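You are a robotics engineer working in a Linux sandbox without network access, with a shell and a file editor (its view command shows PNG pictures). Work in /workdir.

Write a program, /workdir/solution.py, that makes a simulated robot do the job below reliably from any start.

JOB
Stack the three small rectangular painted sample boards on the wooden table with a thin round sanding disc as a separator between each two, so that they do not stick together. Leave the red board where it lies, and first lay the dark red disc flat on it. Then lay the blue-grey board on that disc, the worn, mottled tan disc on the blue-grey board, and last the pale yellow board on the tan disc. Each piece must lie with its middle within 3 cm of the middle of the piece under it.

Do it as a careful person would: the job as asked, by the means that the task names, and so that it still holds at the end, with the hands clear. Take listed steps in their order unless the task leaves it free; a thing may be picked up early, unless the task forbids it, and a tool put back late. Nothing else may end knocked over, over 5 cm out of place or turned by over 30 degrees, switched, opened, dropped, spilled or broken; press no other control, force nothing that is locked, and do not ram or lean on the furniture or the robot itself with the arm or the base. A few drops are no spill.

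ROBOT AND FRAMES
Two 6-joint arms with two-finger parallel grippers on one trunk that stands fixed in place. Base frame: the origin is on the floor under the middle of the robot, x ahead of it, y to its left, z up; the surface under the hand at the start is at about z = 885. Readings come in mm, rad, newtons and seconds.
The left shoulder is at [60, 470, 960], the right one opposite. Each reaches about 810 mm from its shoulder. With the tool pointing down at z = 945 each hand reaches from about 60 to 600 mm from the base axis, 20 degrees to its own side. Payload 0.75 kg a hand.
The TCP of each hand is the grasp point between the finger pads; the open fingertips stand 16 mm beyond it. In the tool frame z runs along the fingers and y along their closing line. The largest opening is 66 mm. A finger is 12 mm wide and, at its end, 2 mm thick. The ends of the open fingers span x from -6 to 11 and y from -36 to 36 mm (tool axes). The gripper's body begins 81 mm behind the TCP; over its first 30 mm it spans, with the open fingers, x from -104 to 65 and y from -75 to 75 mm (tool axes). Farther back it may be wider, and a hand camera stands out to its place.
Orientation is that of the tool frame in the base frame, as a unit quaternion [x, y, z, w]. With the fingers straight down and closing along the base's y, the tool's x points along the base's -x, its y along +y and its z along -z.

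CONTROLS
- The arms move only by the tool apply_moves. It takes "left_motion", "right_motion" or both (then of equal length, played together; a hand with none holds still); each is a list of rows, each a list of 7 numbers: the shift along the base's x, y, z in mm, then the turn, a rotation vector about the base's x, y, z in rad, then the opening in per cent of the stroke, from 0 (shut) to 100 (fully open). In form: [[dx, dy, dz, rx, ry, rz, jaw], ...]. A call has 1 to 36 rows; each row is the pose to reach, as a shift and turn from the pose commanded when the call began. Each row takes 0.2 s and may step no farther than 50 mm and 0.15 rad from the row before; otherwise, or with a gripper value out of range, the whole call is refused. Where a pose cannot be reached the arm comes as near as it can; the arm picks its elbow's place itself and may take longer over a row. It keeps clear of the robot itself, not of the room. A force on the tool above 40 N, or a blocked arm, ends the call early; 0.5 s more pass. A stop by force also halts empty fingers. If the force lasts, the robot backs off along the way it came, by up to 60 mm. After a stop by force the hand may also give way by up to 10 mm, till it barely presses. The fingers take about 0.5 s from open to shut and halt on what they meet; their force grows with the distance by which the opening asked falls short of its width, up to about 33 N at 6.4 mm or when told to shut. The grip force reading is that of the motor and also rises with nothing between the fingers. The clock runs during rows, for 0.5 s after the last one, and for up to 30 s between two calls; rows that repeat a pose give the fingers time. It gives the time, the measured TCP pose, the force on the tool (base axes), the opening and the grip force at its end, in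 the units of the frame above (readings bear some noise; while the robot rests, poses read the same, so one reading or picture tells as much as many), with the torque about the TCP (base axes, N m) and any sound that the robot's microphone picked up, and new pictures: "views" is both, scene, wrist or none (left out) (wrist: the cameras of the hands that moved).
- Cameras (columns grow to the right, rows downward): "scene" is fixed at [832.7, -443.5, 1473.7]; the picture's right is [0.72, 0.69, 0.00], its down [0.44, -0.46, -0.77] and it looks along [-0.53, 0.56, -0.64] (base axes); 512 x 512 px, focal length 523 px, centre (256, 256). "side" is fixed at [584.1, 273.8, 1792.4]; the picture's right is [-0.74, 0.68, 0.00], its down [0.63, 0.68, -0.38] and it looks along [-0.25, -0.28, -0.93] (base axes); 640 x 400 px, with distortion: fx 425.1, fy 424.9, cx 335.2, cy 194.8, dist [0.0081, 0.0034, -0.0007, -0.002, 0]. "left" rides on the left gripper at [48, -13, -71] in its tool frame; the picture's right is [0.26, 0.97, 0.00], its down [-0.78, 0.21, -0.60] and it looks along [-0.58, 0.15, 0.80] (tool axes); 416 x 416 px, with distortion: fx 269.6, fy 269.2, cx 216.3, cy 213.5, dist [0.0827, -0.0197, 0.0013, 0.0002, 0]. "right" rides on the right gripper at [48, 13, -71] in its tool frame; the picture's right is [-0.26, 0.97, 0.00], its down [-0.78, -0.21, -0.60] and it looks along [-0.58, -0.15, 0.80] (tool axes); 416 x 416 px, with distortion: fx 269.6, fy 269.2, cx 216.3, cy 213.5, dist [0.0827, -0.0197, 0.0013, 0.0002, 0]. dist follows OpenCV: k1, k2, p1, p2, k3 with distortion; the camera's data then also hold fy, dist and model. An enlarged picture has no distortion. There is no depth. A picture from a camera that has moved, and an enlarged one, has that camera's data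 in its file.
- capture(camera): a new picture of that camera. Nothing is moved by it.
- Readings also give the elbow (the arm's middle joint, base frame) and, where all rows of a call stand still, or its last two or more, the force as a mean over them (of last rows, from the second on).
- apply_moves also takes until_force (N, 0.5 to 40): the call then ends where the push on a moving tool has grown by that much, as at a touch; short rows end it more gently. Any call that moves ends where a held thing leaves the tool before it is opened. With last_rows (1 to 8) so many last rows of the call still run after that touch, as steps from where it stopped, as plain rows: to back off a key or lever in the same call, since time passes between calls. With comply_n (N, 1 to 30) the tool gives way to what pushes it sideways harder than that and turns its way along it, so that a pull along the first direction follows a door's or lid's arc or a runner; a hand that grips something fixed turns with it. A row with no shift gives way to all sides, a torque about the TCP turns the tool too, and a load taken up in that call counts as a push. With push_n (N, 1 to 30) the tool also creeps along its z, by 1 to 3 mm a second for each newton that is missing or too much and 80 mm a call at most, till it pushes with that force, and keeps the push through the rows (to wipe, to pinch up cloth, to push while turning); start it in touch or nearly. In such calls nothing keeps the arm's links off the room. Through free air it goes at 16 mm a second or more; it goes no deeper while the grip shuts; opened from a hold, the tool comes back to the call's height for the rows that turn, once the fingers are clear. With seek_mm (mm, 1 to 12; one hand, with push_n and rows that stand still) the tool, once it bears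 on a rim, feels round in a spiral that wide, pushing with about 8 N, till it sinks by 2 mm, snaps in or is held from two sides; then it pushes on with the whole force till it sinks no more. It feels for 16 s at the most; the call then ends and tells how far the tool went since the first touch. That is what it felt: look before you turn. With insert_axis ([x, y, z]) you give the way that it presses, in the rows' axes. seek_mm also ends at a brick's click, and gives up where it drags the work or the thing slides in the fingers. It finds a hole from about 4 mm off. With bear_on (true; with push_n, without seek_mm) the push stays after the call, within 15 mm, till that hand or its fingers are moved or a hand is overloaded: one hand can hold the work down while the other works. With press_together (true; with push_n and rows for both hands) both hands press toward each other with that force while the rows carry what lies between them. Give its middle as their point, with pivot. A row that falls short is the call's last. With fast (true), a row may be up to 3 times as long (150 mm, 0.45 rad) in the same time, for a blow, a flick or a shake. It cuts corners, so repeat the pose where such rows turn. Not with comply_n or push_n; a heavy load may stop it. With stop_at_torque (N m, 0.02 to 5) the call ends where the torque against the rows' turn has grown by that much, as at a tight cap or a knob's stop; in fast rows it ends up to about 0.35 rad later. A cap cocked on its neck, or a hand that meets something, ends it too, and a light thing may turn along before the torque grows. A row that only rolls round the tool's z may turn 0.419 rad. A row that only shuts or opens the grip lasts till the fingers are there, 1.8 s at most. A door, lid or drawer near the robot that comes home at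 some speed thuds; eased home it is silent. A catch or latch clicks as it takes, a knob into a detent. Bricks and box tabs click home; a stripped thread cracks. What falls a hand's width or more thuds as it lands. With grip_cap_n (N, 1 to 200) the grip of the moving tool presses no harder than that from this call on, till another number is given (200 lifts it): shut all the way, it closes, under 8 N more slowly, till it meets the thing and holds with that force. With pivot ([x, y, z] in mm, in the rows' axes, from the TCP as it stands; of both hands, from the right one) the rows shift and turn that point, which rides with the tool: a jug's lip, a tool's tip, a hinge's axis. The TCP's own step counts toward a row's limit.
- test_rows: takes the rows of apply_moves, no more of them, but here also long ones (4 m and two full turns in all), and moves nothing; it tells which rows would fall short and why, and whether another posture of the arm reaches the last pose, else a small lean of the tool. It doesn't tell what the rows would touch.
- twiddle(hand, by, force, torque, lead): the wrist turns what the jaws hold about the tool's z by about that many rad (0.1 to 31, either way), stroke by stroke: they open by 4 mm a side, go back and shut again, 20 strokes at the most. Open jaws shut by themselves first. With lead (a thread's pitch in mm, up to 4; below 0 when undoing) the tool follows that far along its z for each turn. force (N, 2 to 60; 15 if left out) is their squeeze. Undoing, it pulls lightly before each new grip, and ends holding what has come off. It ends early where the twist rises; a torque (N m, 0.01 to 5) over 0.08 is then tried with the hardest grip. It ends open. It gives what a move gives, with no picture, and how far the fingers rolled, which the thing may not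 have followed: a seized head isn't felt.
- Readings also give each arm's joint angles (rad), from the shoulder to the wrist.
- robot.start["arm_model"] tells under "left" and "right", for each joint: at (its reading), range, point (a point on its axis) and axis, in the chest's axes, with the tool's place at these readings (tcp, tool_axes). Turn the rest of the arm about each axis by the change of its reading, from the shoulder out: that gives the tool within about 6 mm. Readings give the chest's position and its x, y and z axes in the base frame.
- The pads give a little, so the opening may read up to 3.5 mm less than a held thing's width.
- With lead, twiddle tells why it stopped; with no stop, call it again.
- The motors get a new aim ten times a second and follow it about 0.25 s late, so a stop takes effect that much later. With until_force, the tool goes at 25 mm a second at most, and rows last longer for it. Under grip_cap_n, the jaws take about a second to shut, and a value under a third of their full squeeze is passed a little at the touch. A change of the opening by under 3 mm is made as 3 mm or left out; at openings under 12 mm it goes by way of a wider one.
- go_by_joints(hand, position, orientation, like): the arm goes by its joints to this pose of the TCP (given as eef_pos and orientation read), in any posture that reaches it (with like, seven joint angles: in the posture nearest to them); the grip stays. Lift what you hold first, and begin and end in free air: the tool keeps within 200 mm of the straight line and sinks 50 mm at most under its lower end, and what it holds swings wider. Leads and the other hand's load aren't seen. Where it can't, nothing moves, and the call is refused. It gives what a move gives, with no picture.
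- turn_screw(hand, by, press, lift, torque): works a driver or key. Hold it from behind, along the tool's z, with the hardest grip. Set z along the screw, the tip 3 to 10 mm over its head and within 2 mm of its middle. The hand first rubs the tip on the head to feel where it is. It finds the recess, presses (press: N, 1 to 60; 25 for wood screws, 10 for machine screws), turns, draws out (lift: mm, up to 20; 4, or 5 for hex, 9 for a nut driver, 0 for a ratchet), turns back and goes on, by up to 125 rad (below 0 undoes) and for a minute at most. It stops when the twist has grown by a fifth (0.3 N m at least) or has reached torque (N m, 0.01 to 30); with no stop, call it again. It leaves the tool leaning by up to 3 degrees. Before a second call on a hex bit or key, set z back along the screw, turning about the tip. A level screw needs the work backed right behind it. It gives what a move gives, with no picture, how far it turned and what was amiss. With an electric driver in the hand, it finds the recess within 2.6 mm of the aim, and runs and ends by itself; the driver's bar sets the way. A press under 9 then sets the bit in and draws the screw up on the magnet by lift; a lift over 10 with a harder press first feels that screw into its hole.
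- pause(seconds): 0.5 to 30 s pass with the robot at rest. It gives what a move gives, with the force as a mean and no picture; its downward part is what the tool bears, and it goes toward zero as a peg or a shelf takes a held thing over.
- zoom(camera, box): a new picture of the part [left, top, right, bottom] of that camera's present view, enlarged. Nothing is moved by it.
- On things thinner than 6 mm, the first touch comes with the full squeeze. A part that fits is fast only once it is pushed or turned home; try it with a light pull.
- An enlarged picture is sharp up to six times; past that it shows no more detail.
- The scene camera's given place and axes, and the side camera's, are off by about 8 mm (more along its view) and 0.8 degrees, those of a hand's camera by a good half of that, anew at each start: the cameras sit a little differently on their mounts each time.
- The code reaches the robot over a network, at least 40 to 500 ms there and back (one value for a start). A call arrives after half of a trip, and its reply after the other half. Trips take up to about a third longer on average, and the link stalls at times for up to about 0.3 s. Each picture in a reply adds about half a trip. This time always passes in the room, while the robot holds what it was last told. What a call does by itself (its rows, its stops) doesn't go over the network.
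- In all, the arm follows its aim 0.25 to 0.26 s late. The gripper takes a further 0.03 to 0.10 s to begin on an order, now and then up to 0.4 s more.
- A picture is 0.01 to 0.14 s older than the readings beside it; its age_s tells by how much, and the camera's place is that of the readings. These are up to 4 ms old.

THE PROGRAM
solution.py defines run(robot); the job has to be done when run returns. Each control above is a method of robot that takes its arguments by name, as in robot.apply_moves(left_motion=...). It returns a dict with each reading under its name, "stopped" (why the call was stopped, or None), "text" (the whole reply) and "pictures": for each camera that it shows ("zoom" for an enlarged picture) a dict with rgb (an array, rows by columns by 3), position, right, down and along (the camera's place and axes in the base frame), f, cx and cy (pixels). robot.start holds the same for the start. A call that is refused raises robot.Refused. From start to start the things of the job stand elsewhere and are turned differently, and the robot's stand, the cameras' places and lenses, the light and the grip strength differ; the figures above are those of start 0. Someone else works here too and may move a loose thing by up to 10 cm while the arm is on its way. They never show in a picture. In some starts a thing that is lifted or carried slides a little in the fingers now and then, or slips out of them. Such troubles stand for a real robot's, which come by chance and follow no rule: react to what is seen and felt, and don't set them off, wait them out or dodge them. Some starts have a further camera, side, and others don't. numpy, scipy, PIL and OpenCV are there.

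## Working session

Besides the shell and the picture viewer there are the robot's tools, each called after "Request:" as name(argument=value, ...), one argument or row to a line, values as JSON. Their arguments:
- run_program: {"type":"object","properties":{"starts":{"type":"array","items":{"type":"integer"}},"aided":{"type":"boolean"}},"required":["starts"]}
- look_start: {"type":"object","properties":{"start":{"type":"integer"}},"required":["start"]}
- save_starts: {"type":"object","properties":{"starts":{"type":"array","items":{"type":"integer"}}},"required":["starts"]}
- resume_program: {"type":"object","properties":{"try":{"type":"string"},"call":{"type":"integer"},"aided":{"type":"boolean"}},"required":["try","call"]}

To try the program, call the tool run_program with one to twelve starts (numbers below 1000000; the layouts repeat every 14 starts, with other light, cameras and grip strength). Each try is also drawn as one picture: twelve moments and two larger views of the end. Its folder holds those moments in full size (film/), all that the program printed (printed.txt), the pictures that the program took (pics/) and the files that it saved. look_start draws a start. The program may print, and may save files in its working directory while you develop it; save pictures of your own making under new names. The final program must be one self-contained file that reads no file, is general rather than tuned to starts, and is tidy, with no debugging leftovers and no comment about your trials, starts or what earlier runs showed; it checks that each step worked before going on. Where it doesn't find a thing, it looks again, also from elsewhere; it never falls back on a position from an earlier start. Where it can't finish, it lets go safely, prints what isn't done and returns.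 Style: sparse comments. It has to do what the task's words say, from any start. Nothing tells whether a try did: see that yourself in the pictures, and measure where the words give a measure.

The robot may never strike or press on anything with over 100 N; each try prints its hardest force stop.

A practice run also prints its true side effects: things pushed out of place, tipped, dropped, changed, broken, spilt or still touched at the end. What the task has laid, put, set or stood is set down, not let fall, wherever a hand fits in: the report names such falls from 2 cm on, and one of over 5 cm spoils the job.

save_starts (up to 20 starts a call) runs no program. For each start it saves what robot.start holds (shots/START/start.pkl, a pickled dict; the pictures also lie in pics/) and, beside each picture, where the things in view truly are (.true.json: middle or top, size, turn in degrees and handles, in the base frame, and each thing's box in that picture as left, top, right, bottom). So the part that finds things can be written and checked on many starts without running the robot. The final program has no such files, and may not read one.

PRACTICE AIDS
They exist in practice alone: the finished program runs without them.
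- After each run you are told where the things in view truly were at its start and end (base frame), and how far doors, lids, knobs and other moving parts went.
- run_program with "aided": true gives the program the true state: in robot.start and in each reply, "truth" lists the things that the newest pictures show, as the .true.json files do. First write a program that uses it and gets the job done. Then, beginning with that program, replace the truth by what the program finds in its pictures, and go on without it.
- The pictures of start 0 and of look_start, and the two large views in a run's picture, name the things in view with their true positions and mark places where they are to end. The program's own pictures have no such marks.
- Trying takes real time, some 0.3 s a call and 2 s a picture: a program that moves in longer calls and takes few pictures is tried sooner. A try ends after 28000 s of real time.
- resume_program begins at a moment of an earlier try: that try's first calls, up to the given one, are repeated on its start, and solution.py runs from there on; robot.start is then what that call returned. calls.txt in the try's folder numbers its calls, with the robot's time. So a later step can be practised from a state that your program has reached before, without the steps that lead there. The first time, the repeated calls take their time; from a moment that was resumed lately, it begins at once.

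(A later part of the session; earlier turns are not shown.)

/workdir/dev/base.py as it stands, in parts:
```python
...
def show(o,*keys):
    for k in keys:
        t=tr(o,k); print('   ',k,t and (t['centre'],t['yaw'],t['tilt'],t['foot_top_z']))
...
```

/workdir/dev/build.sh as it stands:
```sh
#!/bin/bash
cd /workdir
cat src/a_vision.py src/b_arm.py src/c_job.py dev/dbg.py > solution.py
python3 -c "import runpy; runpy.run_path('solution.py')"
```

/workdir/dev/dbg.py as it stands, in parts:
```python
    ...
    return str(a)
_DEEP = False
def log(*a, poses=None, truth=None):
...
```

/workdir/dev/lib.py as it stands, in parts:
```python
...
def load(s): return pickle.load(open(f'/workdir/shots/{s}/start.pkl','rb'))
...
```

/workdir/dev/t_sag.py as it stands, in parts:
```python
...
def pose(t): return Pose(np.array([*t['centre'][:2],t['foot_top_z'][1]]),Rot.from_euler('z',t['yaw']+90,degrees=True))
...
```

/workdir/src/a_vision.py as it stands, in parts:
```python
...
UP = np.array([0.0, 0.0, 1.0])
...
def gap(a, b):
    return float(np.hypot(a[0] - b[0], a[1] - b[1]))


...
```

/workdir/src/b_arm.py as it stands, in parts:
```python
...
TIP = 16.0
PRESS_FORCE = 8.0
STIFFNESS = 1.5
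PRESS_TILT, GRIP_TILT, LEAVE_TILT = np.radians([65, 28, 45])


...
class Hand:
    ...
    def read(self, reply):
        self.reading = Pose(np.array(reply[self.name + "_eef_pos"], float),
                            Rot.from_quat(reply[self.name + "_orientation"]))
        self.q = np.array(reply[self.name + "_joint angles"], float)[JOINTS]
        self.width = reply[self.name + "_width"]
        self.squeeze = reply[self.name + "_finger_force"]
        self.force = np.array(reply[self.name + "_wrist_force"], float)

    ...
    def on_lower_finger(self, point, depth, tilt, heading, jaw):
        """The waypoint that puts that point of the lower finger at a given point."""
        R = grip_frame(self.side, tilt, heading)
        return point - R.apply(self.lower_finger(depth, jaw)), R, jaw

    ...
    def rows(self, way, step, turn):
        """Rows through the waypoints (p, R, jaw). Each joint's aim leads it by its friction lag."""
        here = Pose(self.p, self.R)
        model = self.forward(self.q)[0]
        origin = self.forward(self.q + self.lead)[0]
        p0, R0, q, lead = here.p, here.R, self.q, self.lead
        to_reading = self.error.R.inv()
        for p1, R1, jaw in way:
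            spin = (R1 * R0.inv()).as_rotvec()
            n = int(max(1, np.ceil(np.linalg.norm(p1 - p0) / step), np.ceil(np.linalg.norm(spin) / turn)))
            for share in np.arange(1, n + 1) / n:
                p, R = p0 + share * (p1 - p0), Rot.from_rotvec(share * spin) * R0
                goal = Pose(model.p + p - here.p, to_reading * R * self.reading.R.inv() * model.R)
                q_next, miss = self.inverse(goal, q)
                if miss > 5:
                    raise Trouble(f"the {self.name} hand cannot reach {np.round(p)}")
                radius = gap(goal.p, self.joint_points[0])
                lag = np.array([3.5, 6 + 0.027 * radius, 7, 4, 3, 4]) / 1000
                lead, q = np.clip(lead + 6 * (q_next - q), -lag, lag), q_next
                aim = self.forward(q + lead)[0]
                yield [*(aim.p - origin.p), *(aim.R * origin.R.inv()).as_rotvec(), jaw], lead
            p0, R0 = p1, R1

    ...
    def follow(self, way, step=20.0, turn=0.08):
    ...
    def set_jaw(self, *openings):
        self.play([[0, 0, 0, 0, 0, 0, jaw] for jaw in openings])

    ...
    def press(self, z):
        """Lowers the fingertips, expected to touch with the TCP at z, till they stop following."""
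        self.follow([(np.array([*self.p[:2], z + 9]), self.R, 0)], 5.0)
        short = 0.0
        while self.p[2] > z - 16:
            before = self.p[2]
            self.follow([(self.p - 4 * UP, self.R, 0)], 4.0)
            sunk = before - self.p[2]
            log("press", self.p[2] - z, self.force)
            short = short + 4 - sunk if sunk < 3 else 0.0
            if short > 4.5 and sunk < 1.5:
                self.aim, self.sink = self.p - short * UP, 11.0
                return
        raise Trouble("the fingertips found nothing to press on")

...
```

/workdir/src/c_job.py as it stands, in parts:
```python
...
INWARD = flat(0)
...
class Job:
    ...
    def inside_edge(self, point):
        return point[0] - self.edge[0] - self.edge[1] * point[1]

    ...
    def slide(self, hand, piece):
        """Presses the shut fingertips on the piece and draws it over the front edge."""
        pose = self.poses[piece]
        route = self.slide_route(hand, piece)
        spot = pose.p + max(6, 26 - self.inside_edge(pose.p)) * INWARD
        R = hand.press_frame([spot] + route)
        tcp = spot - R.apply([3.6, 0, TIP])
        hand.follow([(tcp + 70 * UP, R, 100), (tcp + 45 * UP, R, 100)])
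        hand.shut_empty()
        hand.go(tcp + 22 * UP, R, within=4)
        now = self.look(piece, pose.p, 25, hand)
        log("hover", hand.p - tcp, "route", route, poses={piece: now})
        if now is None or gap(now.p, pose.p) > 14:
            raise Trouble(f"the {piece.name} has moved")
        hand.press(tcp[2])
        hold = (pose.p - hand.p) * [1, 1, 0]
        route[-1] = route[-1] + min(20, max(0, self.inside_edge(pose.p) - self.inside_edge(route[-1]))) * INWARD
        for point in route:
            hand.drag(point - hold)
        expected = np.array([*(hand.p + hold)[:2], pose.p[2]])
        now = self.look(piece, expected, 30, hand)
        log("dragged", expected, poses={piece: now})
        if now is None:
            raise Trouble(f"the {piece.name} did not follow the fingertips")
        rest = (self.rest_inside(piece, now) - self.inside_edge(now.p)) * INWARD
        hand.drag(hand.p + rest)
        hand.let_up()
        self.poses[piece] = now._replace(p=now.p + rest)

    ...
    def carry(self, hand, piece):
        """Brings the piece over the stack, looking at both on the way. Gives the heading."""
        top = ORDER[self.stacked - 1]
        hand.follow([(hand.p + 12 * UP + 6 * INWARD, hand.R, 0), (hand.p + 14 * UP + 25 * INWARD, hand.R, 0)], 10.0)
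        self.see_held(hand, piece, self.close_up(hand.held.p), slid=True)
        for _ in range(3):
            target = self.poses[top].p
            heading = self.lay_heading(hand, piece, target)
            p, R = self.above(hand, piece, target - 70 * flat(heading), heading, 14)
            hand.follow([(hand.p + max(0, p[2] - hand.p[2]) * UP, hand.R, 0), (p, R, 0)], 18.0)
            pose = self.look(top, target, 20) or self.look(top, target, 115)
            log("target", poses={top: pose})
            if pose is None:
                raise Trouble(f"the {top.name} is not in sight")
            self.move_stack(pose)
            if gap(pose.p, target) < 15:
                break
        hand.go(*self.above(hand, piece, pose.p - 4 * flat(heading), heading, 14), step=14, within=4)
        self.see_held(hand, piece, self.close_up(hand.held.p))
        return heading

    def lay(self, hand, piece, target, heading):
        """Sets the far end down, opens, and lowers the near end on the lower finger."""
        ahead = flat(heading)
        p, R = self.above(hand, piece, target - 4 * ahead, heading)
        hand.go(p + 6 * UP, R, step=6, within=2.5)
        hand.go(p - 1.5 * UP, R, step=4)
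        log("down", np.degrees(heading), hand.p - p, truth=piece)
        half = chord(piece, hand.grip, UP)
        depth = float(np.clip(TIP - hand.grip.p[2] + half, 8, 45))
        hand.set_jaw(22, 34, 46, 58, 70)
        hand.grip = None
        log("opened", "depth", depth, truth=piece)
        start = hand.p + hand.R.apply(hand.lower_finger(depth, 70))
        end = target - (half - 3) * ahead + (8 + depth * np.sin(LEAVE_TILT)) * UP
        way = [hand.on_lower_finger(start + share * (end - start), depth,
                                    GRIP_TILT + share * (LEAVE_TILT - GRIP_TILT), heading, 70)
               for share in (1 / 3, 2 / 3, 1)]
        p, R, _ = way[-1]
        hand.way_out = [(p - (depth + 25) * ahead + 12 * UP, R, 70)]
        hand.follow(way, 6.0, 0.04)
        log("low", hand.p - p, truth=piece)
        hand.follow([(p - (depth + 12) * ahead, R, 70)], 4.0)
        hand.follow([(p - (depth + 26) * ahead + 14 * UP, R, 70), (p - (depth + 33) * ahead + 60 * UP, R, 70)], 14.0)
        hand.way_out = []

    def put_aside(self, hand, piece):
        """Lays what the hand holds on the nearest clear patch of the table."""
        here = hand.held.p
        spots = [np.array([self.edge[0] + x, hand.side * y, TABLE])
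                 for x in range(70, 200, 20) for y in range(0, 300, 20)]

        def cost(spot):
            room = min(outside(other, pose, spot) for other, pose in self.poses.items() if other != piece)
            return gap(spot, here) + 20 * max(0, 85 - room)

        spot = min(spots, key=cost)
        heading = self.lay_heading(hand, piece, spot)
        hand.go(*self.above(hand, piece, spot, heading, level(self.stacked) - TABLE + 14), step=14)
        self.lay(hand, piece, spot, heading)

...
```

View /workdir/view/a.png

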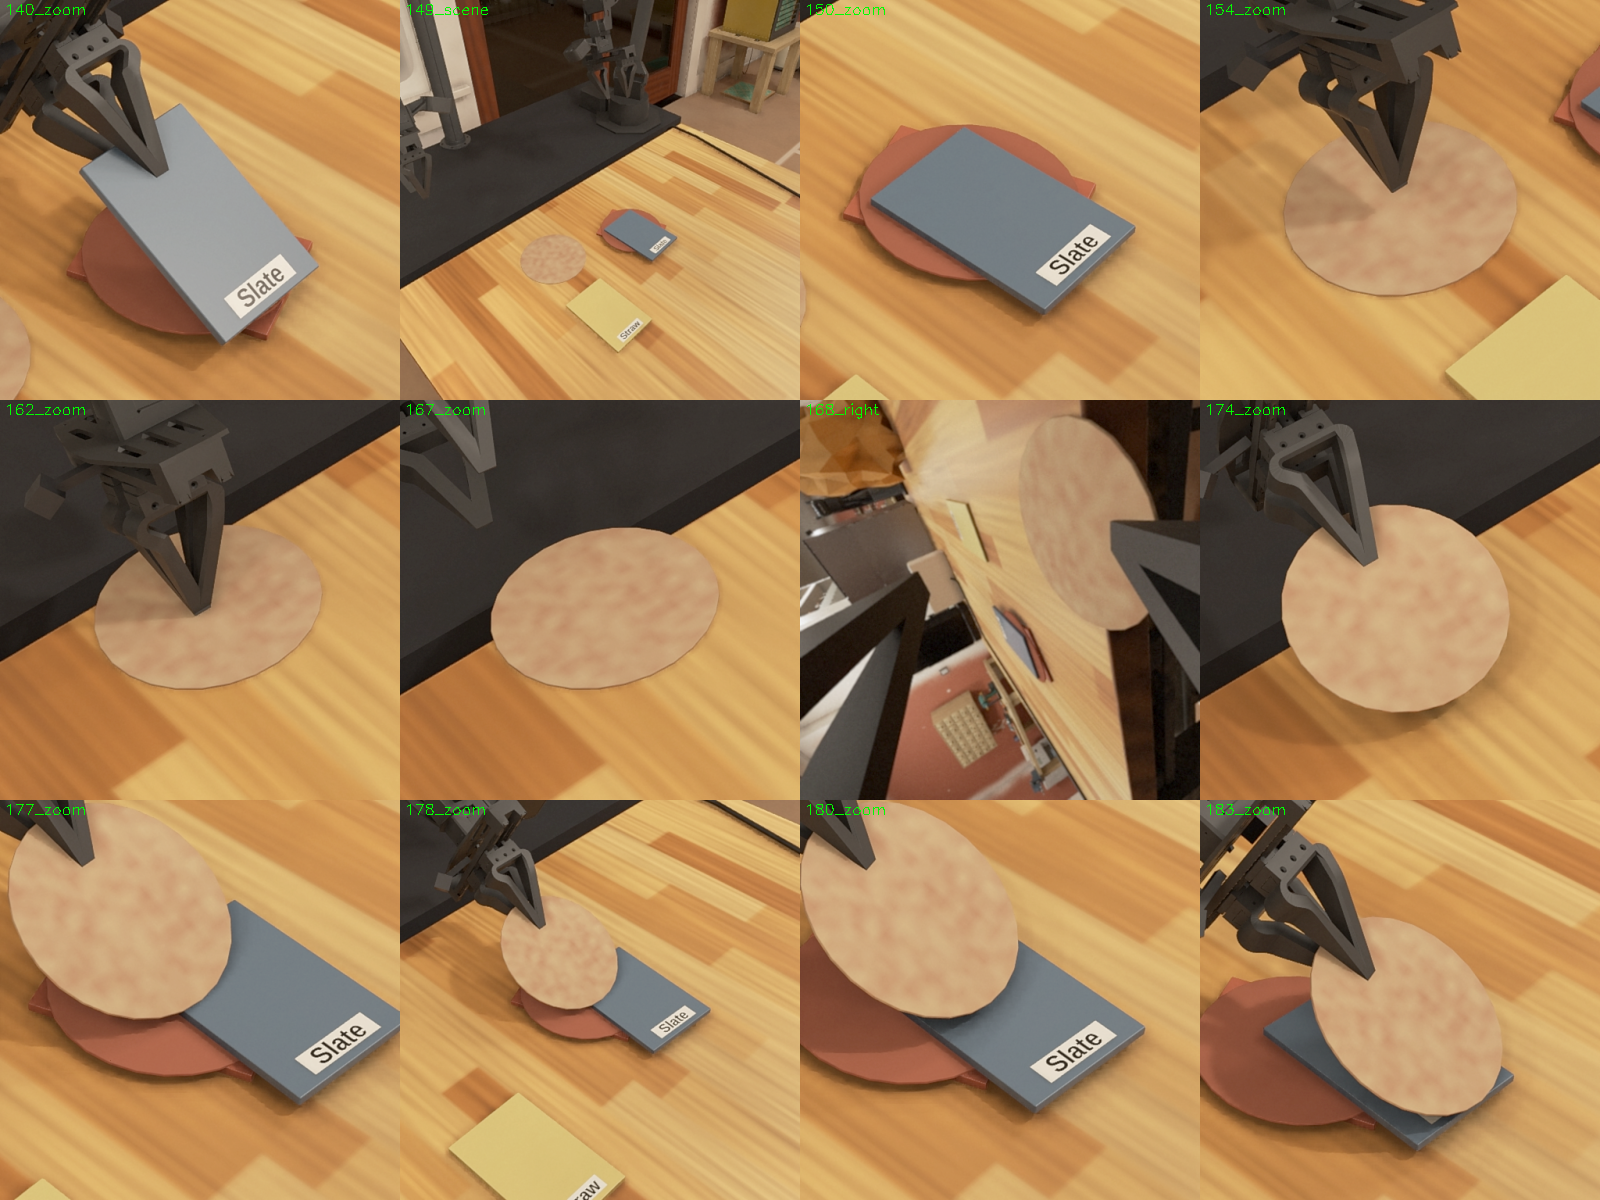

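```bash
cd /workdir && cat > dev/t_kp.py <<'EOF'
import pickle,numpy as np,sys
np.set_printoptions(precision=3,suppress=True,linewidth=220)
for run in ('008_start0','008_start5'):
    D=pickle.load(open(f'runs/{run}/kp.pkl','rb'))
    for name in ('left','right'):
        R=[d for d in D if d['name']==name]; R=[d for d in R if d['p'][2]>950][:-2]
        sh=np.array([60,470 if name=='left' else -470])
        rad=np.array([np.linalg.norm(d['p'][:2]-sh) for d in R]); u=np.array([(d['p'][:2]-sh) for d in R])/rad[:,None]
        e=np.array([d['d']-d['J']@d['lead'] for d in R]); L=np.array([d['J']@d['lead'] for d in R])
        er=np.sum(e[:,:2]*u,1); Lr=np.sum(L[:,:2]*u,1)
        for lab,y,l in (('z',e[:,2],L[:,2]),('r',er,Lr)):
            A=np.c_[np.ones(len(R)),rad-450,l]; c=np.linalg.lstsq(A,y,rcond=None)[0]
            print(run,name,lab,len(R),'const, per mm radius, per lead',c,'res',np.std(y-A@c).round(2),'rad',rad.min().round(),rad.max().round())
EOF
python3 dev/t_kp.py; grep -h ' drag ' runs/010_start[134]/printed.txt | head -50
```

```text
008_start0 left z 28 const, per mm radius, per lead [ 3.083  0.047 -0.011] res 0.46 rad 391.0 517.0
008_start0 left r 28 const, per mm radius, per lead [ 0.964 -0.004  0.096] res 0.75 rad 391.0 517.0
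008_start0 right z 28 const, per mm radius, per lead [ 1.128  0.05  -0.206] res 1.28 rad 347.0 525.0
008_start0 right r 28 const, per mm radius, per lead [ 2.452 -0.004  0.285] res 0.67 rad 347.0 525.0
008_start5 left z 28 const, per mm radius, per lead [ 3.607  0.052 -0.051] res 1.18 rad 392.0 518.0
008_start5 left r 28 const, per mm radius, per lead [1.107 0.002 0.188] res 1.46 rad 392.0 518.0
008_start5 right z 28 const, per mm radius, per lead [ 3.099  0.047 -0.24 ] res 1.13 rad 347.0 527.0
008_start5 right r 28 const, per mm radius, per lead [ 1.887 -0.006 -0.005] res 1.11 rad 347.0 527.0
[21 30s] drag [385.2 199.9 897.8] strain [ -3.9  -1.6 -11.4] [12.  -9.   1.6]
[22 31s] drag [345.5 190.2 897.7] strain [ -6.3  -1.6 -13.9] [11.6 -7.8  4.8]
[24 32s] drag [317.3 190.  897.7] strain [ -4.9   0.2 -15.5] [11.5 -9.7  5. ]
[65 89s] drag [579.9 174.4 901.2] strain [ -2.3  -2.8 -12. ] [ 18.9 -11.4   3.7]
[66 90s] drag [530.3 180.4 901.2] strain [ -1.   -3.3 -13. ] [ 16.2 -10.6   2.7]
[67 92s] drag [483.5 185.  901.1] strain [ -3.3  -2.9 -15.4] [ 14.1 -10.6   3.5]
[68 93s] drag [437.9 190.  901.4] strain [ -4.6  -4.3 -17.9] [ 12.5 -10.2   4.1]
[69 95s] drag [390.2 190.1 901.5] strain [ -3.4  -1.7 -19.5] [10.9 -9.4  3.4]
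[70 96s] drag [344.3 189.1 901.3] strain [ -5.5  -2.4 -21.3] [10.9 -8.8  5.9]
[72 98s] drag [303.5 190.5 901.6] strain [ -6.2  -1.4 -22.8] [10.8 -8.7  8.1]
[109 148s] drag [ 388.9 -133.9  899.7] strain [ -1.6  -1.1 -11.7] [ 9.9 12.9  3.1]
[110 150s] drag [ 339.7 -158.2  899.4] strain [ -1.8  -0.9 -13. ] [ 9.4 12.4  2.9]
[112 151s] drag [ 311.6 -158.5  899.2] strain [ -5.2   0.3 -15.5] [10.9  9.4  5.5]
[145 201s] drag [ 544.5 -172.9  904.4] strain [ -2.4   3.4 -11.5] [17.4 11.8  2.6]
[146 203s] drag [ 492.4 -180.1  904.4] strain [ -2.9   3.2 -13.5] [14.1 10.4  2.1]
[147 204s] drag [ 440.3 -185.4  904.1] strain [ -2.8   2.5 -16. ] [12.  10.7  2.5]
[148 206s] drag [ 392.1 -189.9  903.9] strain [ -6.7   3.1 -18.6] [11.5 10.8  4.7]
[149 207s] drag [ 338.8 -191.5  903.5] strain [ -5.3   3.6 -20. ] [ 9.9 10.7  2.8]
[151 209s] drag [ 304.  -192.2  903.1] strain [ -6.1   0.7 -22.4] [10.6 10.5  6.4]
[21 38s] drag [331.5 141.2 898.2] strain [ -3.9   0.8 -11.2] [ 10.8 -14.    4.5]
[22 40s] drag [283.8 159.3 897.8] strain [ -3.3   1.9 -12.2] [  9.  -12.1   3.4]
[24 43s] drag [263.2 158.6 897.6] strain [ -6.4   0.7 -14.6] [  9.9 -11.3   4.9]
[60 108s] drag [520.7 126.9 903.3] strain [ -1.4  -0.5 -11.2] [ 19.1 -15.2   2.2]
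[61 110s] drag [471.9 137.4 903.2] strain [ -1.7  -0.2 -13.6] [ 15.1 -13.8   0.7]
[62 112s] drag [425.4 147.8 902.8] strain [ -3.7  -0.3 -16.7] [ 14.  -12.9   2.2]
[63 114s] drag [379.  158.2 902.4] strain [ -4.   -0.6 -19.4] [ 11.5 -13.7   2.7]
[64 116s] drag [332.  167.  902.2] strain [ -3.9   0.4 -22.1] [ 10.4 -11.6   3.9]
[65 118s] drag [285.2 174.7 901.7] strain [ -5.1   1.3 -23.5] [  8.9 -11.7   2.2]
[67 121s] drag [262.2 173.7 901.5] strain [ -6.    1.  -23.8] [  9.2 -11.2   4. ]
[101 183s] drag [ 339.4 -201.5  902.2] strain [ -5.3   1.1 -11.3] [10.2  8.   3.6]
[102 185s] drag [ 291.  -189.2  902.2] strain [ -6.6   0.  -13.1] [10.5  8.   6.5]
[104 187s] drag [ 266.6 -188.4  902. ] strain [ -6.7  -0.8 -13.6] [10.5  9.   6.6]
[138 249s] drag [ 470.  -192.4  906.5] strain [ -2.5   0.9 -11.6] [13.2  9.8  3.1]
[139 250s] drag [ 424.8 -192.9  906.4] strain [ -3.5   1.4 -13.2] [12.5 10.4  3.1]
[140 252s] drag [ 380.6 -191.5  906.2] strain [ -4.7  -0.1 -15.4] [11.5  8.9  4.2]
[141 254s] drag [ 336.4 -190.4  905.9] strain [ -5.5   0.2 -17. ] [11.3  8.9  4.6]
[142 256s] drag [ 290.3 -189.1  906.2] strain [ -6.2   0.1 -19.2] [9.4 9.6 5.2]
[144 258s] drag [ 267.8 -187.8  905.9] strain [ -7.2  -1.3 -19.9] [10.1  9.4  8.2]
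[20 29s] drag [342.3 201.2 902.1] strain [ -4.7  -1.  -11.4] [11.6 -8.   5.3]
[21 30s] drag [293.4 189.  902. ] strain [ -4.9  -0.7 -12.2] [ 9.7 -9.2  6.2]
[23 32s] drag [267.6 188.3 902. ] strain [ -5.    0.7 -13.1] [  9.4 -11.8   5.8]
[57 82s] drag [485.3 187.  906.3] strain [ -2.3  -1.6 -11.4] [ 15.2 -11.9   3.5]
[58 84s] drag [436.4 188.3 906.3] strain [ -2.9  -1.  -13.1] [ 13.7 -11.    3.4]
[59 86s] drag [388.9 188.6 906.2] strain [ -4.3  -0.3 -15.1] [ 11.9 -11.6   4. ]
[60 87s] drag [341.  188.3 905.8] strain [ -4.5   0.1 -16.7] [ 11.3 -10.2   2.6]
[61 89s] drag [293.3 187.2 906. ] strain [ -6.2   1.1 -19.8] [ 10.7 -10.1   6.1]
[63 90s] drag [261.9 186.  905.7] strain [ -5.8   1.2 -20.2] [  9.7 -11.7   6.1]
[96 138s] drag [ 339.7 -138.   901. ] strain [ -4.3  -1.4 -11.4] [ 9.8 12.2  3.8]
[97 140s] drag [ 289.9 -160.4  900.6] strain [ -4.   -1.  -12.6] [ 8.1 12.4  2.8]
[99 141s] drag [ 267.5 -159.1  900.6] strain [ -5.9  -1.3 -15.4] [ 8.6 10.3  4.5]
```

```bash
cd /workdir && python3 - <<'EOF'
b=open('/workdir/src/b_arm.py').read()
b=b.replace("""Each joint's aim leads it by its friction lag.\"\"\"""","""The aim makes up for friction and sag.\"\"\"""")
b=b.replace("""                yield [*(aim.p - origin.p), *(aim.R""","""                droop = SAG * (radius - gap(model.p, self.joint_points[0]))
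                yield [*(aim.p - origin.p + droop * UP), *(aim.R""")
b=b.replace("STIFFNESS = 1.5\n","STIFFNESS = 1.5\nSAG = 0.049\n").replace("np.radians([65, 28, 45])","np.radians([65, 28, 30])").replace("PRESS_FORCE = 8.0","PRESS_FORCE = 7.0").replace("self.p - short * UP, 11.0","self.p - short * UP, 12.0")
open('/workdir/src/b_arm.py','w').write(b)
c=open('/workdir/src/c_job.py').read()
i=c.index("        hand.set_jaw(22, 34, 46, 58, 70)"); j=c.index("    def put_aside")
c=c[:i]+'''        for jaws in ((22,), (34, 46), (58, 70), (80, 90)):
            hand.set_jaw(*jaws)
            log("opened", "depth", depth, truth=piece)
        hand.grip = None
        end = target - (half - 3) * ahead + (8 + depth * np.sin(LEAVE_TILT)) * UP
        p, R, _ = hand.on_lower_finger(end, depth, LEAVE_TILT, heading, 90)
        hand.way_out = [(p - (depth + 25) * ahead + 12 * UP, R, 90)]
        log("lower by", p - hand.p)
        hand.follow([(p, R, 90)], 5.0, 0.04)
        log("low", hand.p - p, truth=piece)
        for back in (10, 20, 30, depth + 14):
            hand.follow([(p - back * ahead, R, 90)], 4.0)
            log("back", hand.p - p, truth=piece)
        hand.follow([(p - (depth + 26) * ahead + 14 * UP, R, 90), (p - (depth + 33) * ahead + 60 * UP, R, 90)], 14.0)
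        hand.way_out = []

'''+c[j:]
c=c.replace("max(6, 26 - self.inside_edge(pose.p)) * INWARD","max(14, 30 - self.inside_edge(pose.p)) * INWARD")
c=c.replace("heading, 14)\n            hand.follow","heading, 18)\n            hand.follow")
open('/workdir/src/c_job.py','w').write(c)
EOF
sed -i 's/^_DEEP = False/_DEEP = True/' dev/dbg.py; bash dev/build.sh
cat > dev/show.sh <<'EOF'
#!/bin/bash
# show.sh run-prefix pattern
for d in /workdir/runs/$1*; do echo "== $d"; grep -E "$2" $d/printed.txt | grep -v '   find'; done
EOF
chmod +x dev/show.sh
```

```text
(no output)
```

Request:
run_program(
  starts=[0,4],
  aided=true,
)

```text
start 0: the program ran to its end; ended at 266 s after 238 calls; force stops 0; side effects: none; picture: runs/011_start0/film.png
truly, at the start (base frame, mm): new sanding disc middle [383.0, 225.0, 886.0], turned 127.0 degrees; brick sample board middle [448.0, 45.0, 888.0], turned 110.0 degrees; slate sample board middle [557.0, 254.0, 888.0], turned 90.0 degrees; used sanding disc middle [390.0, -120.0, 886.0], turned 90.0 degrees; straw sample board middle [554.0, -136.0, 888.0], turned 90.0 degrees
truly, at the end (base frame, mm): new sanding disc middle [450.0, 43.0, 892.0], turned 131.0 degrees; brick sample board middle [448.0, 45.0, 888.0], turned 110.0 degrees; slate sample board middle [464.0, 46.0, 896.0], turned 90.0 degrees; used sanding disc middle [465.0, 45.0, 900.0], turned 93.0 degrees; straw sample board middle [479.0, 43.0, 904.0], turned 92.0 degrees
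0.79 0.79
[185 210s] hover [-1.1 -0.3 24. ] route ([ 270. -180.  891.]) straw=[ 556.8 -135.9  888. ] err[ 2.8  0.1 -0. ] y90 t0
[187 212s] press 3.10 [7.4 5.4 8.3]
[188 213s] press 3.00 [10.3 10.1 13.4]
[189 215s] drag [ 510.5 -142.5  908.6] strain [ -3.7   0.5 -12.1] [16.8 13.8  3.7]
[190 216s] drag [ 459.1 -150.4  908.6] strain [ -5.1  -1.1 -13.5] [14.5 13.1  4.7]
[191 218s] drag [ 407.2 -158.7  908.1] strain [ -5.4  -1.  -14.1] [12.7 12.2  5.9]
[192 220s] drag [ 354.4 -167.1  907.8] strain [ -5.7  -1.1 -14.8] [11.9 11.4  6.9]
[193 221s] drag [ 301.1 -174.5  907.5] strain [ -7.9  -2.8 -14.9] [11.5 11.8  8.2]
[194 221s]    find pale yellow board 0.71 0.86
[194 221s] dragged [ 294.9 -177.7  891. ] straw=[ 300.1 -174.   888. ] err[ 1.1  4.  -0. ] y88 t0
[195 223s] drag [ 277.3 -172.1  907.2] strain [ -9.3  -2.4 -14.3] [10.4  9.5  9.8]
[198 227s]    find pale yellow board 0.91 0.93
[198 227s] at edge 25.09 straw=[ 275.1 -171.5  888. ] err[ 0.1  4.5 -0. ] y88 t0
[199 227s] wrist [  5.8 -10.2   0.9] [-1.1  1.5 -5.9] (0.88 0.87)
[202 233s] lifted TRUE ([279.0, -177.0, 906.0], 88.0, 17)
[204 236s] shut 4.90 32.80 (0.00 22.50) depth 32.14 TRUE ([295.0, -178.0, 924.0], 88.0, 28)
[207 237s] held [ 2.5 -0.8 -0.9] [1.3 0.1 0.5] (0.93) 4.90 33.00 straw=[ 319.1 -173.4  936.7] tilt 29 err[ 0.1  3.6 -0.3] y88 t28
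[209 241s]    find tan disc 0.58 0.68
[209 241s] target used=[472.5  47.  900. ] err[5.5 2.  0. ] y93 t0
[211 243s] held [10.7 -0.4 -7.6] [0.6 1.7 0.8] (0.92) 4.90 32.80 straw=[488.   46.3 939.2] tilt 30 err[5.  2.3 0.2] y92 t30
[215 247s] down 0.00 [ 1.3 -0.2 -3.7] TRUE ([475.0, 44.0, 931.0], 92.0, 27)
[217 248s] opened depth 29.54 TRUE ([478.0, 44.0, 925.0], 92.0, 23)
[219 249s] opened depth 29.54 TRUE ([479.0, 44.0, 921.0], 92.0, 18)
[221 250s] opened depth 29.54 TRUE ([479.0, 43.0, 916.0], 92.0, 14)
[223 252s] opened depth 29.54 TRUE ([478.0, 43.0, 913.0], 92.0, 10)
[224 252s] lower by [ 4.5 -0.4 -3.5]
[225 253s] low [-1.   0.2  1.9] TRUE ([481.0, 44.0, 912.0], 92.0, 10)
[227 254s] back [-9.4  2.3  3.7] TRUE ([479.0, 44.0, 912.0], 91.0, 10)
[229 256s] back [-19.6  -1.7   1. ] TRUE ([479.0, 43.0, 904.0], 92.0, 0)
[231 257s] back [-30.3   2.    0.9] TRUE ([479.0, 43.0, 904.0], 92.0, 0)
[233 259s] back [-43.6  -0.5  -0.2] TRUE ([479.0, 43.0, 904.0], 92.0, 0)
[237 265s]    find pale yellow board 0.93 0.76
[238 265s]    find pale yellow board 0.94 1.00
[238 265s] laid [11.4 -1.4  6. ] straw=[483.9  45.6 904. ] err[4.9 2.6 0. ] y92 t0
All five pieces are stacked.

start 4: the program ran to its end; ended at 272 s after 241 calls; force stops 0; side effects: none; picture: runs/011_start4/film.png
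truly, at the start (base frame, mm): new sanding disc middle [390.0, 220.0, 886.0], turned 90.0 degrees; brick sample board middle [413.0, 47.0, 888.0], turned 16.0 degrees; slate sample board middle [535.0, 195.0, 888.0], turned 90.0 degrees; used sanding disc middle [390.0, -120.0, 886.0], turned 90.0 degrees; straw sample board middle [562.0, -178.0, 888.0], turned 90.0 degrees
truly, at the end (base frame, mm): new sanding disc middle [423.0, 49.0, 892.0], turned 91.0 degrees; brick sample board middle [413.0, 46.0, 888.0], turned 15.0 degrees; slate sample board middle [431.0, 50.0, 896.0], turned 90.0 degrees; used sanding disc middle [439.0, 49.0, 900.0], turned 91.0 degrees; straw sample board middle [488.0, 30.0, 903.0], turned 84.0 degrees
 0.1 -13.8] [12.9  9.8  4.8]
[188 214s] drag [ 410.3 -184.8  905.1] strain [ -6.1   0.1 -14.9] [12.2 10.3  7.4]
[189 216s] drag [ 357.7 -186.9  905. ] strain [ -7.4  -0.9 -14.7] [12.   9.9  6.2]
[190 218s] drag [ 301.3 -189.   904.4] strain [ -8.   -1.6 -14.6] [11.6  9.1  8.2]
[191 218s]    find pale yellow board 0.68 0.76
[191 218s] dragged [ 294.8 -193.6  891. ] straw=[ 305.8 -191.4  888. ] err[-0.2 -1.4 -0. ] y91 t0
[192 219s] drag [ 271.8 -186.7  904.2] strain [ -9.5  -2.3 -14.5] [11.3  8.5 11.6]
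[195 224s]    find pale yellow board 0.85 0.84
[195 224s] at edge 25.54 straw=[ 275.3 -189.5  888. ] err[-0.7 -1.5 -0. ] y91 t0
[196 224s] wrist [-0.7  0.9  2.3] [-1.  -1.1  1.3] (0.86 1.00)
[199 229s] lifted TRUE ([282.0, -188.0, 906.0], 91.0, 17)
[201 232s] shut 5.00 21.50 (0.00 17.20) depth 31.66 TRUE ([295.0, -187.0, 925.0], 90.0, 28)
[204 234s] held [ 2.9 -1.9  2.1] [-1.3  0.5  0.2] (0.93) 5.00 22.10 straw=[ 319.6 -189.1  939.1] tilt 29 err[ 0.6 -2.1  3.1] y91 t28
[206 238s]    find tan disc 0.55 0.76
[206 238s] target used=[439.   48.7 900. ] err[-0.  -0.3 -0. ] y91 t0
[208 240s] held [-1.5  1.2 -3.1] [ 0.1  0.2 -0.6] (0.91) 5.00 22.00 straw=[442.8  50.2 944.2] tilt 28 err[-0.2  0.2 -0.8] y88 t28
[212 243s] down 0.00 [ 0.5 -2.1 -2.3] TRUE ([444.0, 46.0, 932.0], 89.0, 28)
[214 245s] opened depth 30.15 TRUE ([448.0, 46.0, 928.0], 88.0, 24)
[216 246s] opened depth 30.15 TRUE ([488.0, 30.0, 903.0], 84.0, 1)
[218 248s] opened depth 30.15 TRUE ([488.0, 30.0, 903.0], 84.0, 1)
[220 249s] opened depth 30.15 TRUE ([488.0, 30.0, 903.0], 84.0, 1)
[221 249s] lower by [ 5.7 -0.1 -9.6]
[222 250s] low [ 0.7 -1.1  0.7] TRUE ([488.0, 30.0, 903.0], 84.0, 1)
[224 252s] back [-10.8   1.7   1. ] TRUE ([488.0, 30.0, 903.0], 84.0, 1)
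[226 253s] back [-19.6   0.7   0.7] TRUE ([488.0, 30.0, 903.0], 84.0, 1)
[228 254s] back [-31.   -0.4  -0.4] TRUE ([488.0, 30.0, 903.0], 84.0, 1)
[230 256s] back [-44.3   0.1  -0.5] TRUE ([488.0, 30.0, 903.0], 84.0, 1)
[234 262s]    find pale yellow board 0.89 0.83
[235 262s]    find pale yellow board 0.90 0.95
[235 262s] laid [ 49.7 -18.9   6. ] straw=[488.6  29.8 904. ] err[ 0.6 -0.2  1. ] y84 t1
[239 271s]    find pale yellow board 0.62 0.43
[240 271s]    wrist look straw=None
[240 271s] hover [-2.3  0.7 20.5] route ([564.8  -6.6 891. ] [ 269.7 -210.   891. ]) straw=None
While at the pale yellow board: the pale yellow board has moved.
Stopped: a move was refused: row 1 steps farther than a row can; nothing moved. Not stacked: pale yellow board.
```

```bash
cd /workdir && dev/show.sh 011 'down|opened|low|back|laid|While'
```

```text
== /workdir/runs/011_start0
[8 10s] height pale yellow board 14.38 1.00
[40 55s] down -0.00 [-1.5 -0.  -0.9] TRUE ([452.0, 47.0, 921.0], 124.0, 27)
[42 56s] opened depth 30.30 TRUE ([450.0, 47.0, 916.0], 125.0, 23)
[44 58s] opened depth 30.30 TRUE ([448.0, 47.0, 911.0], 126.0, 18)
[46 59s] opened depth 30.30 TRUE ([448.0, 47.0, 908.0], 126.0, 14)
[48 60s] opened depth 30.30 TRUE ([447.0, 47.0, 904.0], 127.0, 11)
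[49 60s] lower by [ 9.5 -2.4 -6.8]
[50 61s] low [1.5 0.9 3.3] TRUE ([457.0, 45.0, 902.0], 128.0, 11)
[52 63s] back [-10.1  -0.8  -2.6] TRUE ([455.0, 45.0, 898.0], 129.0, 6)
[54 64s] back [-20.2  -0.2   1.3] TRUE ([452.0, 45.0, 899.0], 129.0, 6)
[56 66s] back [-29.4   0.5  -0.4] TRUE ([452.0, 45.0, 892.0], 129.0, 0)
[58 67s] back [-45.3   0.8   0. ] TRUE ([452.0, 45.0, 892.0], 129.0, 0)
[63 73s] laid [ 3.1 -0.8  2. ] new=[457.1  47.7 892. ] err[5.1 2.7 0. ] y129 t0
[99 121s] down -0.00 [-1.5  0.6 -1.2] TRUE ([458.0, 46.0, 925.0], 90.0, 27)
[101 122s] opened depth 30.14 TRUE ([457.0, 46.0, 922.0], 90.0, 25)
[103 124s] opened depth 30.14 TRUE ([459.0, 46.0, 917.0], 90.0, 20)
[105 125s] opened depth 30.14 TRUE ([458.0, 46.0, 913.0], 90.0, 16)
[107 127s] opened depth 30.14 TRUE ([457.0, 46.0, 910.0], 89.0, 13)
[108 127s] lower by [  7.9   0.1 -10.4]
[109 128s] low [1.7 1.1 1.7] TRUE ([467.0, 47.0, 905.0], 89.0, 10)
[111 130s] back [-10.3  -0.9  -2.1] TRUE ([462.0, 46.0, 902.0], 90.0, 7)
[113 131s] back [-19.4  -0.7   2.2] TRUE ([463.0, 46.0, 896.0], 90.0, 0)
[115 133s] back [-31.1   0.9  -0.7] TRUE ([463.0, 46.0, 896.0], 90.0, 0)
[117 134s] back [-43.8  -0.7   0.9] TRUE ([463.0, 46.0, 896.0], 90.0, 0)
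[122 140s] laid [11.   0.9  6. ] slate=[468.5  48.4 896. ] err[5.5 2.4 0. ] y90 t0
[157 182s] down 0.00 [-0.5  0.5 -0.2] TRUE ([469.0, 46.0, 929.0], 92.0, 27)
[159 183s] opened depth 32.08 TRUE ([467.0, 46.0, 924.0], 92.0, 22)
[161 185s] opened depth 32.08 TRUE ([466.0, 46.0, 918.0], 92.0, 17)
[163 186s] opened depth 32.08 TRUE ([465.0, 46.0, 915.0], 92.0, 14)
[165 187s] opened depth 32.08 TRUE ([463.0, 46.0, 911.0], 92.0, 11)
[166 187s] lower by [ 8.5 -2.3 -5.2]
[167 189s] low [ 0.3 -1.5  1.7] TRUE ([471.0, 45.0, 909.0], 93.0, 10)
[169 190s] back [-9.   2.2  4.1] TRUE ([470.0, 47.0, 909.0], 92.0, 9)
[171 192s] back [-19.8   0.2   1.3] TRUE ([467.0, 46.0, 906.0], 92.0, 7)
[173 193s] back [-30.3  -1.1  -1.4] TRUE ([466.0, 45.0, 903.0], 93.0, 3)
[175 195s] back [-45.9   0.8   0.6] TRUE ([467.0, 45.0, 900.0], 93.0, 0)
[180 201s] laid [ 3.6 -0.9  2. ] used=[472.2  47.3 900. ] err[5.2 2.3 0. ] y93 t0
[215 247s] down 0.00 [ 1.3 -0.2 -3.7] TRUE ([475.0, 44.0, 931.0], 92.0, 27)
[217 248s] opened depth 29.54 TRUE ([478.0, 44.0, 925.0], 92.0, 23)
[219 249s] opened depth 29.54 TRUE ([479.0, 44.0, 921.0], 92.0, 18)
[221 250s] opened depth 29.54 TRUE ([479.0, 43.0, 916.0], 92.0, 14)
[223 252s] opened depth 29.54 TRUE ([478.0, 43.0, 913.0], 92.0, 10)
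[224 252s] lower by [ 4.5 -0.4 -3.5]
[225 253s] low [-1.   0.2  1.9] TRUE ([481.0, 44.0, 912.0], 92.0, 10)
[227 254s] back [-9.4  2.3  3.7] TRUE ([479.0, 44.0, 912.0], 91.0, 10)
[229 256s] back [-19.6  -1.7   1. ] TRUE ([479.0, 43.0, 904.0], 92.0, 0)
[231 257s] back [-30.3   2.    0.9] TRUE ([479.0, 43.0, 904.0], 92.0, 0)
[233 259s] back [-43.6  -0.5  -0.2] TRUE ([479.0, 43.0, 904.0], 92.0, 0)
[238 265s] laid [11.4 -1.4  6. ] straw=[483.9  45.6 904. ] err[4.9 2.6 0. ] y92 t0
== /workdir/runs/011_start4
[8 10s] height pale yellow board -3.47 1.00
[42 56s] down -0.00 [-0.9 -0.4 -1.9] TRUE ([417.0, 46.0, 917.0], 91.0, 27)
[44 57s] opened depth 31.12 TRUE ([415.0, 46.0, 912.0], 93.0, 25)
[46 59s] opened depth 31.12 TRUE ([414.0, 46.0, 908.0], 93.0, 21)
[48 60s] opened depth 31.12 TRUE ([413.0, 46.0, 904.0], 93.0, 17)
[50 62s] opened depth 31.12 TRUE ([413.0, 46.0, 902.0], 93.0, 13)
[51 62s] lower by [ 7.9  4.5 -4.9]
[52 63s] low [ 0.8  0.7 -2.4] TRUE ([422.0, 49.0, 898.0], 91.0, 10)
[54 64s] back [-10.9  -1.6   4.8] TRUE ([422.0, 49.0, 898.0], 91.0, 11)
[56 66s] back [-19.    0.5   0.9] TRUE ([422.0, 49.0, 896.0], 91.0, 7)
[58 67s] back [-30.8  -0.4  -0.7] TRUE ([422.0, 49.0, 892.0], 91.0, 0)
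[60 69s] back [-44.8   1.   -1.1] TRUE ([422.0, 49.0, 892.0], 91.0, 0)
[65 74s] laid [8.4 2.4 2. ] new=[422.   49.1 892. ] err[-0.   0.1 -0. ] y91 t0
[99 120s] down -0.00 [-1.1 -1.6 -2. ] TRUE ([426.0, 46.0, 926.0], 89.0, 28)
[101 121s] opened depth 29.88 TRUE ([426.0, 46.0, 921.0], 91.0, 29)
[103 122s] opened depth 29.88 TRUE ([426.0, 46.0, 916.0], 91.0, 24)
[105 124s] opened depth 29.88 TRUE ([425.0, 47.0, 912.0], 91.0, 20)
[107 125s] opened depth 29.88 TRUE ([424.0, 47.0, 909.0], 91.0, 17)
[108 125s] lower by [ 7.5  3.2 -9.6]
[109 126s] low [0.7 0.9 1.9] TRUE ([433.0, 49.0, 904.0], 89.0, 14)
[111 128s] back [-10.1  -0.3  -2.7] TRUE ([431.0, 49.0, 900.0], 90.0, 10)
[113 129s] back [-20.2  -0.5   2.9] TRUE ([431.0, 49.0, 900.0], 90.0, 11)
[115 130s] back [-30.5   0.1   0.1] TRUE ([431.0, 50.0, 896.0], 90.0, 0)
[117 132s] back [-43.8  -0.1   0.1] TRUE ([431.0, 50.0, 896.0], 90.0, 0)
[122 137s] laid [9.3 0.4 6. ] slate=[431.2  49.3 896. ] err[ 0.2 -0.7 -0. ] y90 t0
[153 176s] down 0.00 [0.2 0.1 0.5] TRUE ([435.0, 51.0, 929.0], 89.0, 27)
[155 178s] opened depth 31.73 TRUE ([434.0, 51.0, 925.0], 89.0, 24)
[157 179s] opened depth 31.73 TRUE ([433.0, 51.0, 920.0], 89.0, 19)
[159 181s] opened depth 31.73 TRUE ([433.0, 51.0, 916.0], 90.0, 15)
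[161 183s] opened depth 31.73 TRUE ([433.0, 51.0, 913.0], 89.0, 12)
[162 183s] lower by [  7.3  -2.4 -11. ]
[163 184s] low [ 0.3  0.3 -0.7] TRUE ([441.0, 50.0, 907.0], 90.0, 8)
[165 186s] back [-10.5   1.    1. ] TRUE ([440.0, 50.0, 906.0], 90.0, 7)
[167 187s] back [-20.8  -0.9  -0.1] TRUE ([438.0, 49.0, 904.0], 91.0, 4)
[169 188s] back [-28.6   1.1   0.4] TRUE ([439.0, 49.0, 900.0], 91.0, 0)
[171 190s] back [-46.2  -0.3  -0. ] TRUE ([439.0, 49.0, 900.0], 91.0, 0)
[176 196s] laid [ 7.7 -0.4  2. ] used=[438.9  48.8 900. ] err[-0.1 -0.2 -0. ] y91 t0
[212 243s] down 0.00 [ 0.5 -2.1 -2.3] TRUE ([444.0, 46.0, 932.0], 89.0, 28)
[214 245s] opened depth 30.15 TRUE ([448.0, 46.0, 928.0], 88.0, 24)
[216 246s] opened depth 30.15 TRUE ([488.0, 30.0, 903.0], 84.0, 1)
[218 248s] opened depth 30.15 TRUE ([488.0, 30.0, 903.0], 84.0, 1)
[220 249s] opened depth 30.15 TRUE ([488.0, 30.0, 903.0], 84.0, 1)
[221 249s] lower by [ 5.7 -0.1 -9.6]
[222 250s] low [ 0.7 -1.1  0.7] TRUE ([488.0, 30.0, 903.0], 84.0, 1)
[224 252s] back [-10.8   1.7   1. ] TRUE ([488.0, 30.0, 903.0], 84.0, 1)
[226 253s] back [-19.6   0.7   0.7] TRUE ([488.0, 30.0, 903.0], 84.0, 1)
[228 254s] back [-31.   -0.4  -0.4] TRUE ([488.0, 30.0, 903.0], 84.0, 1)
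[230 256s] back [-44.3   0.1  -0.5] TRUE ([488.0, 30.0, 903.0], 84.0, 1)
[235 262s] laid [ 49.7 -18.9   6. ] straw=[488.6  29.8 904. ] err[ 0.6 -0.2  1. ] y84 t1
While at the pale yellow board: the pale yellow board has moved.
Stopped: a move was refused: row 1 steps farther than a row can; nothing moved. Not stacked: pale yellow board.
```

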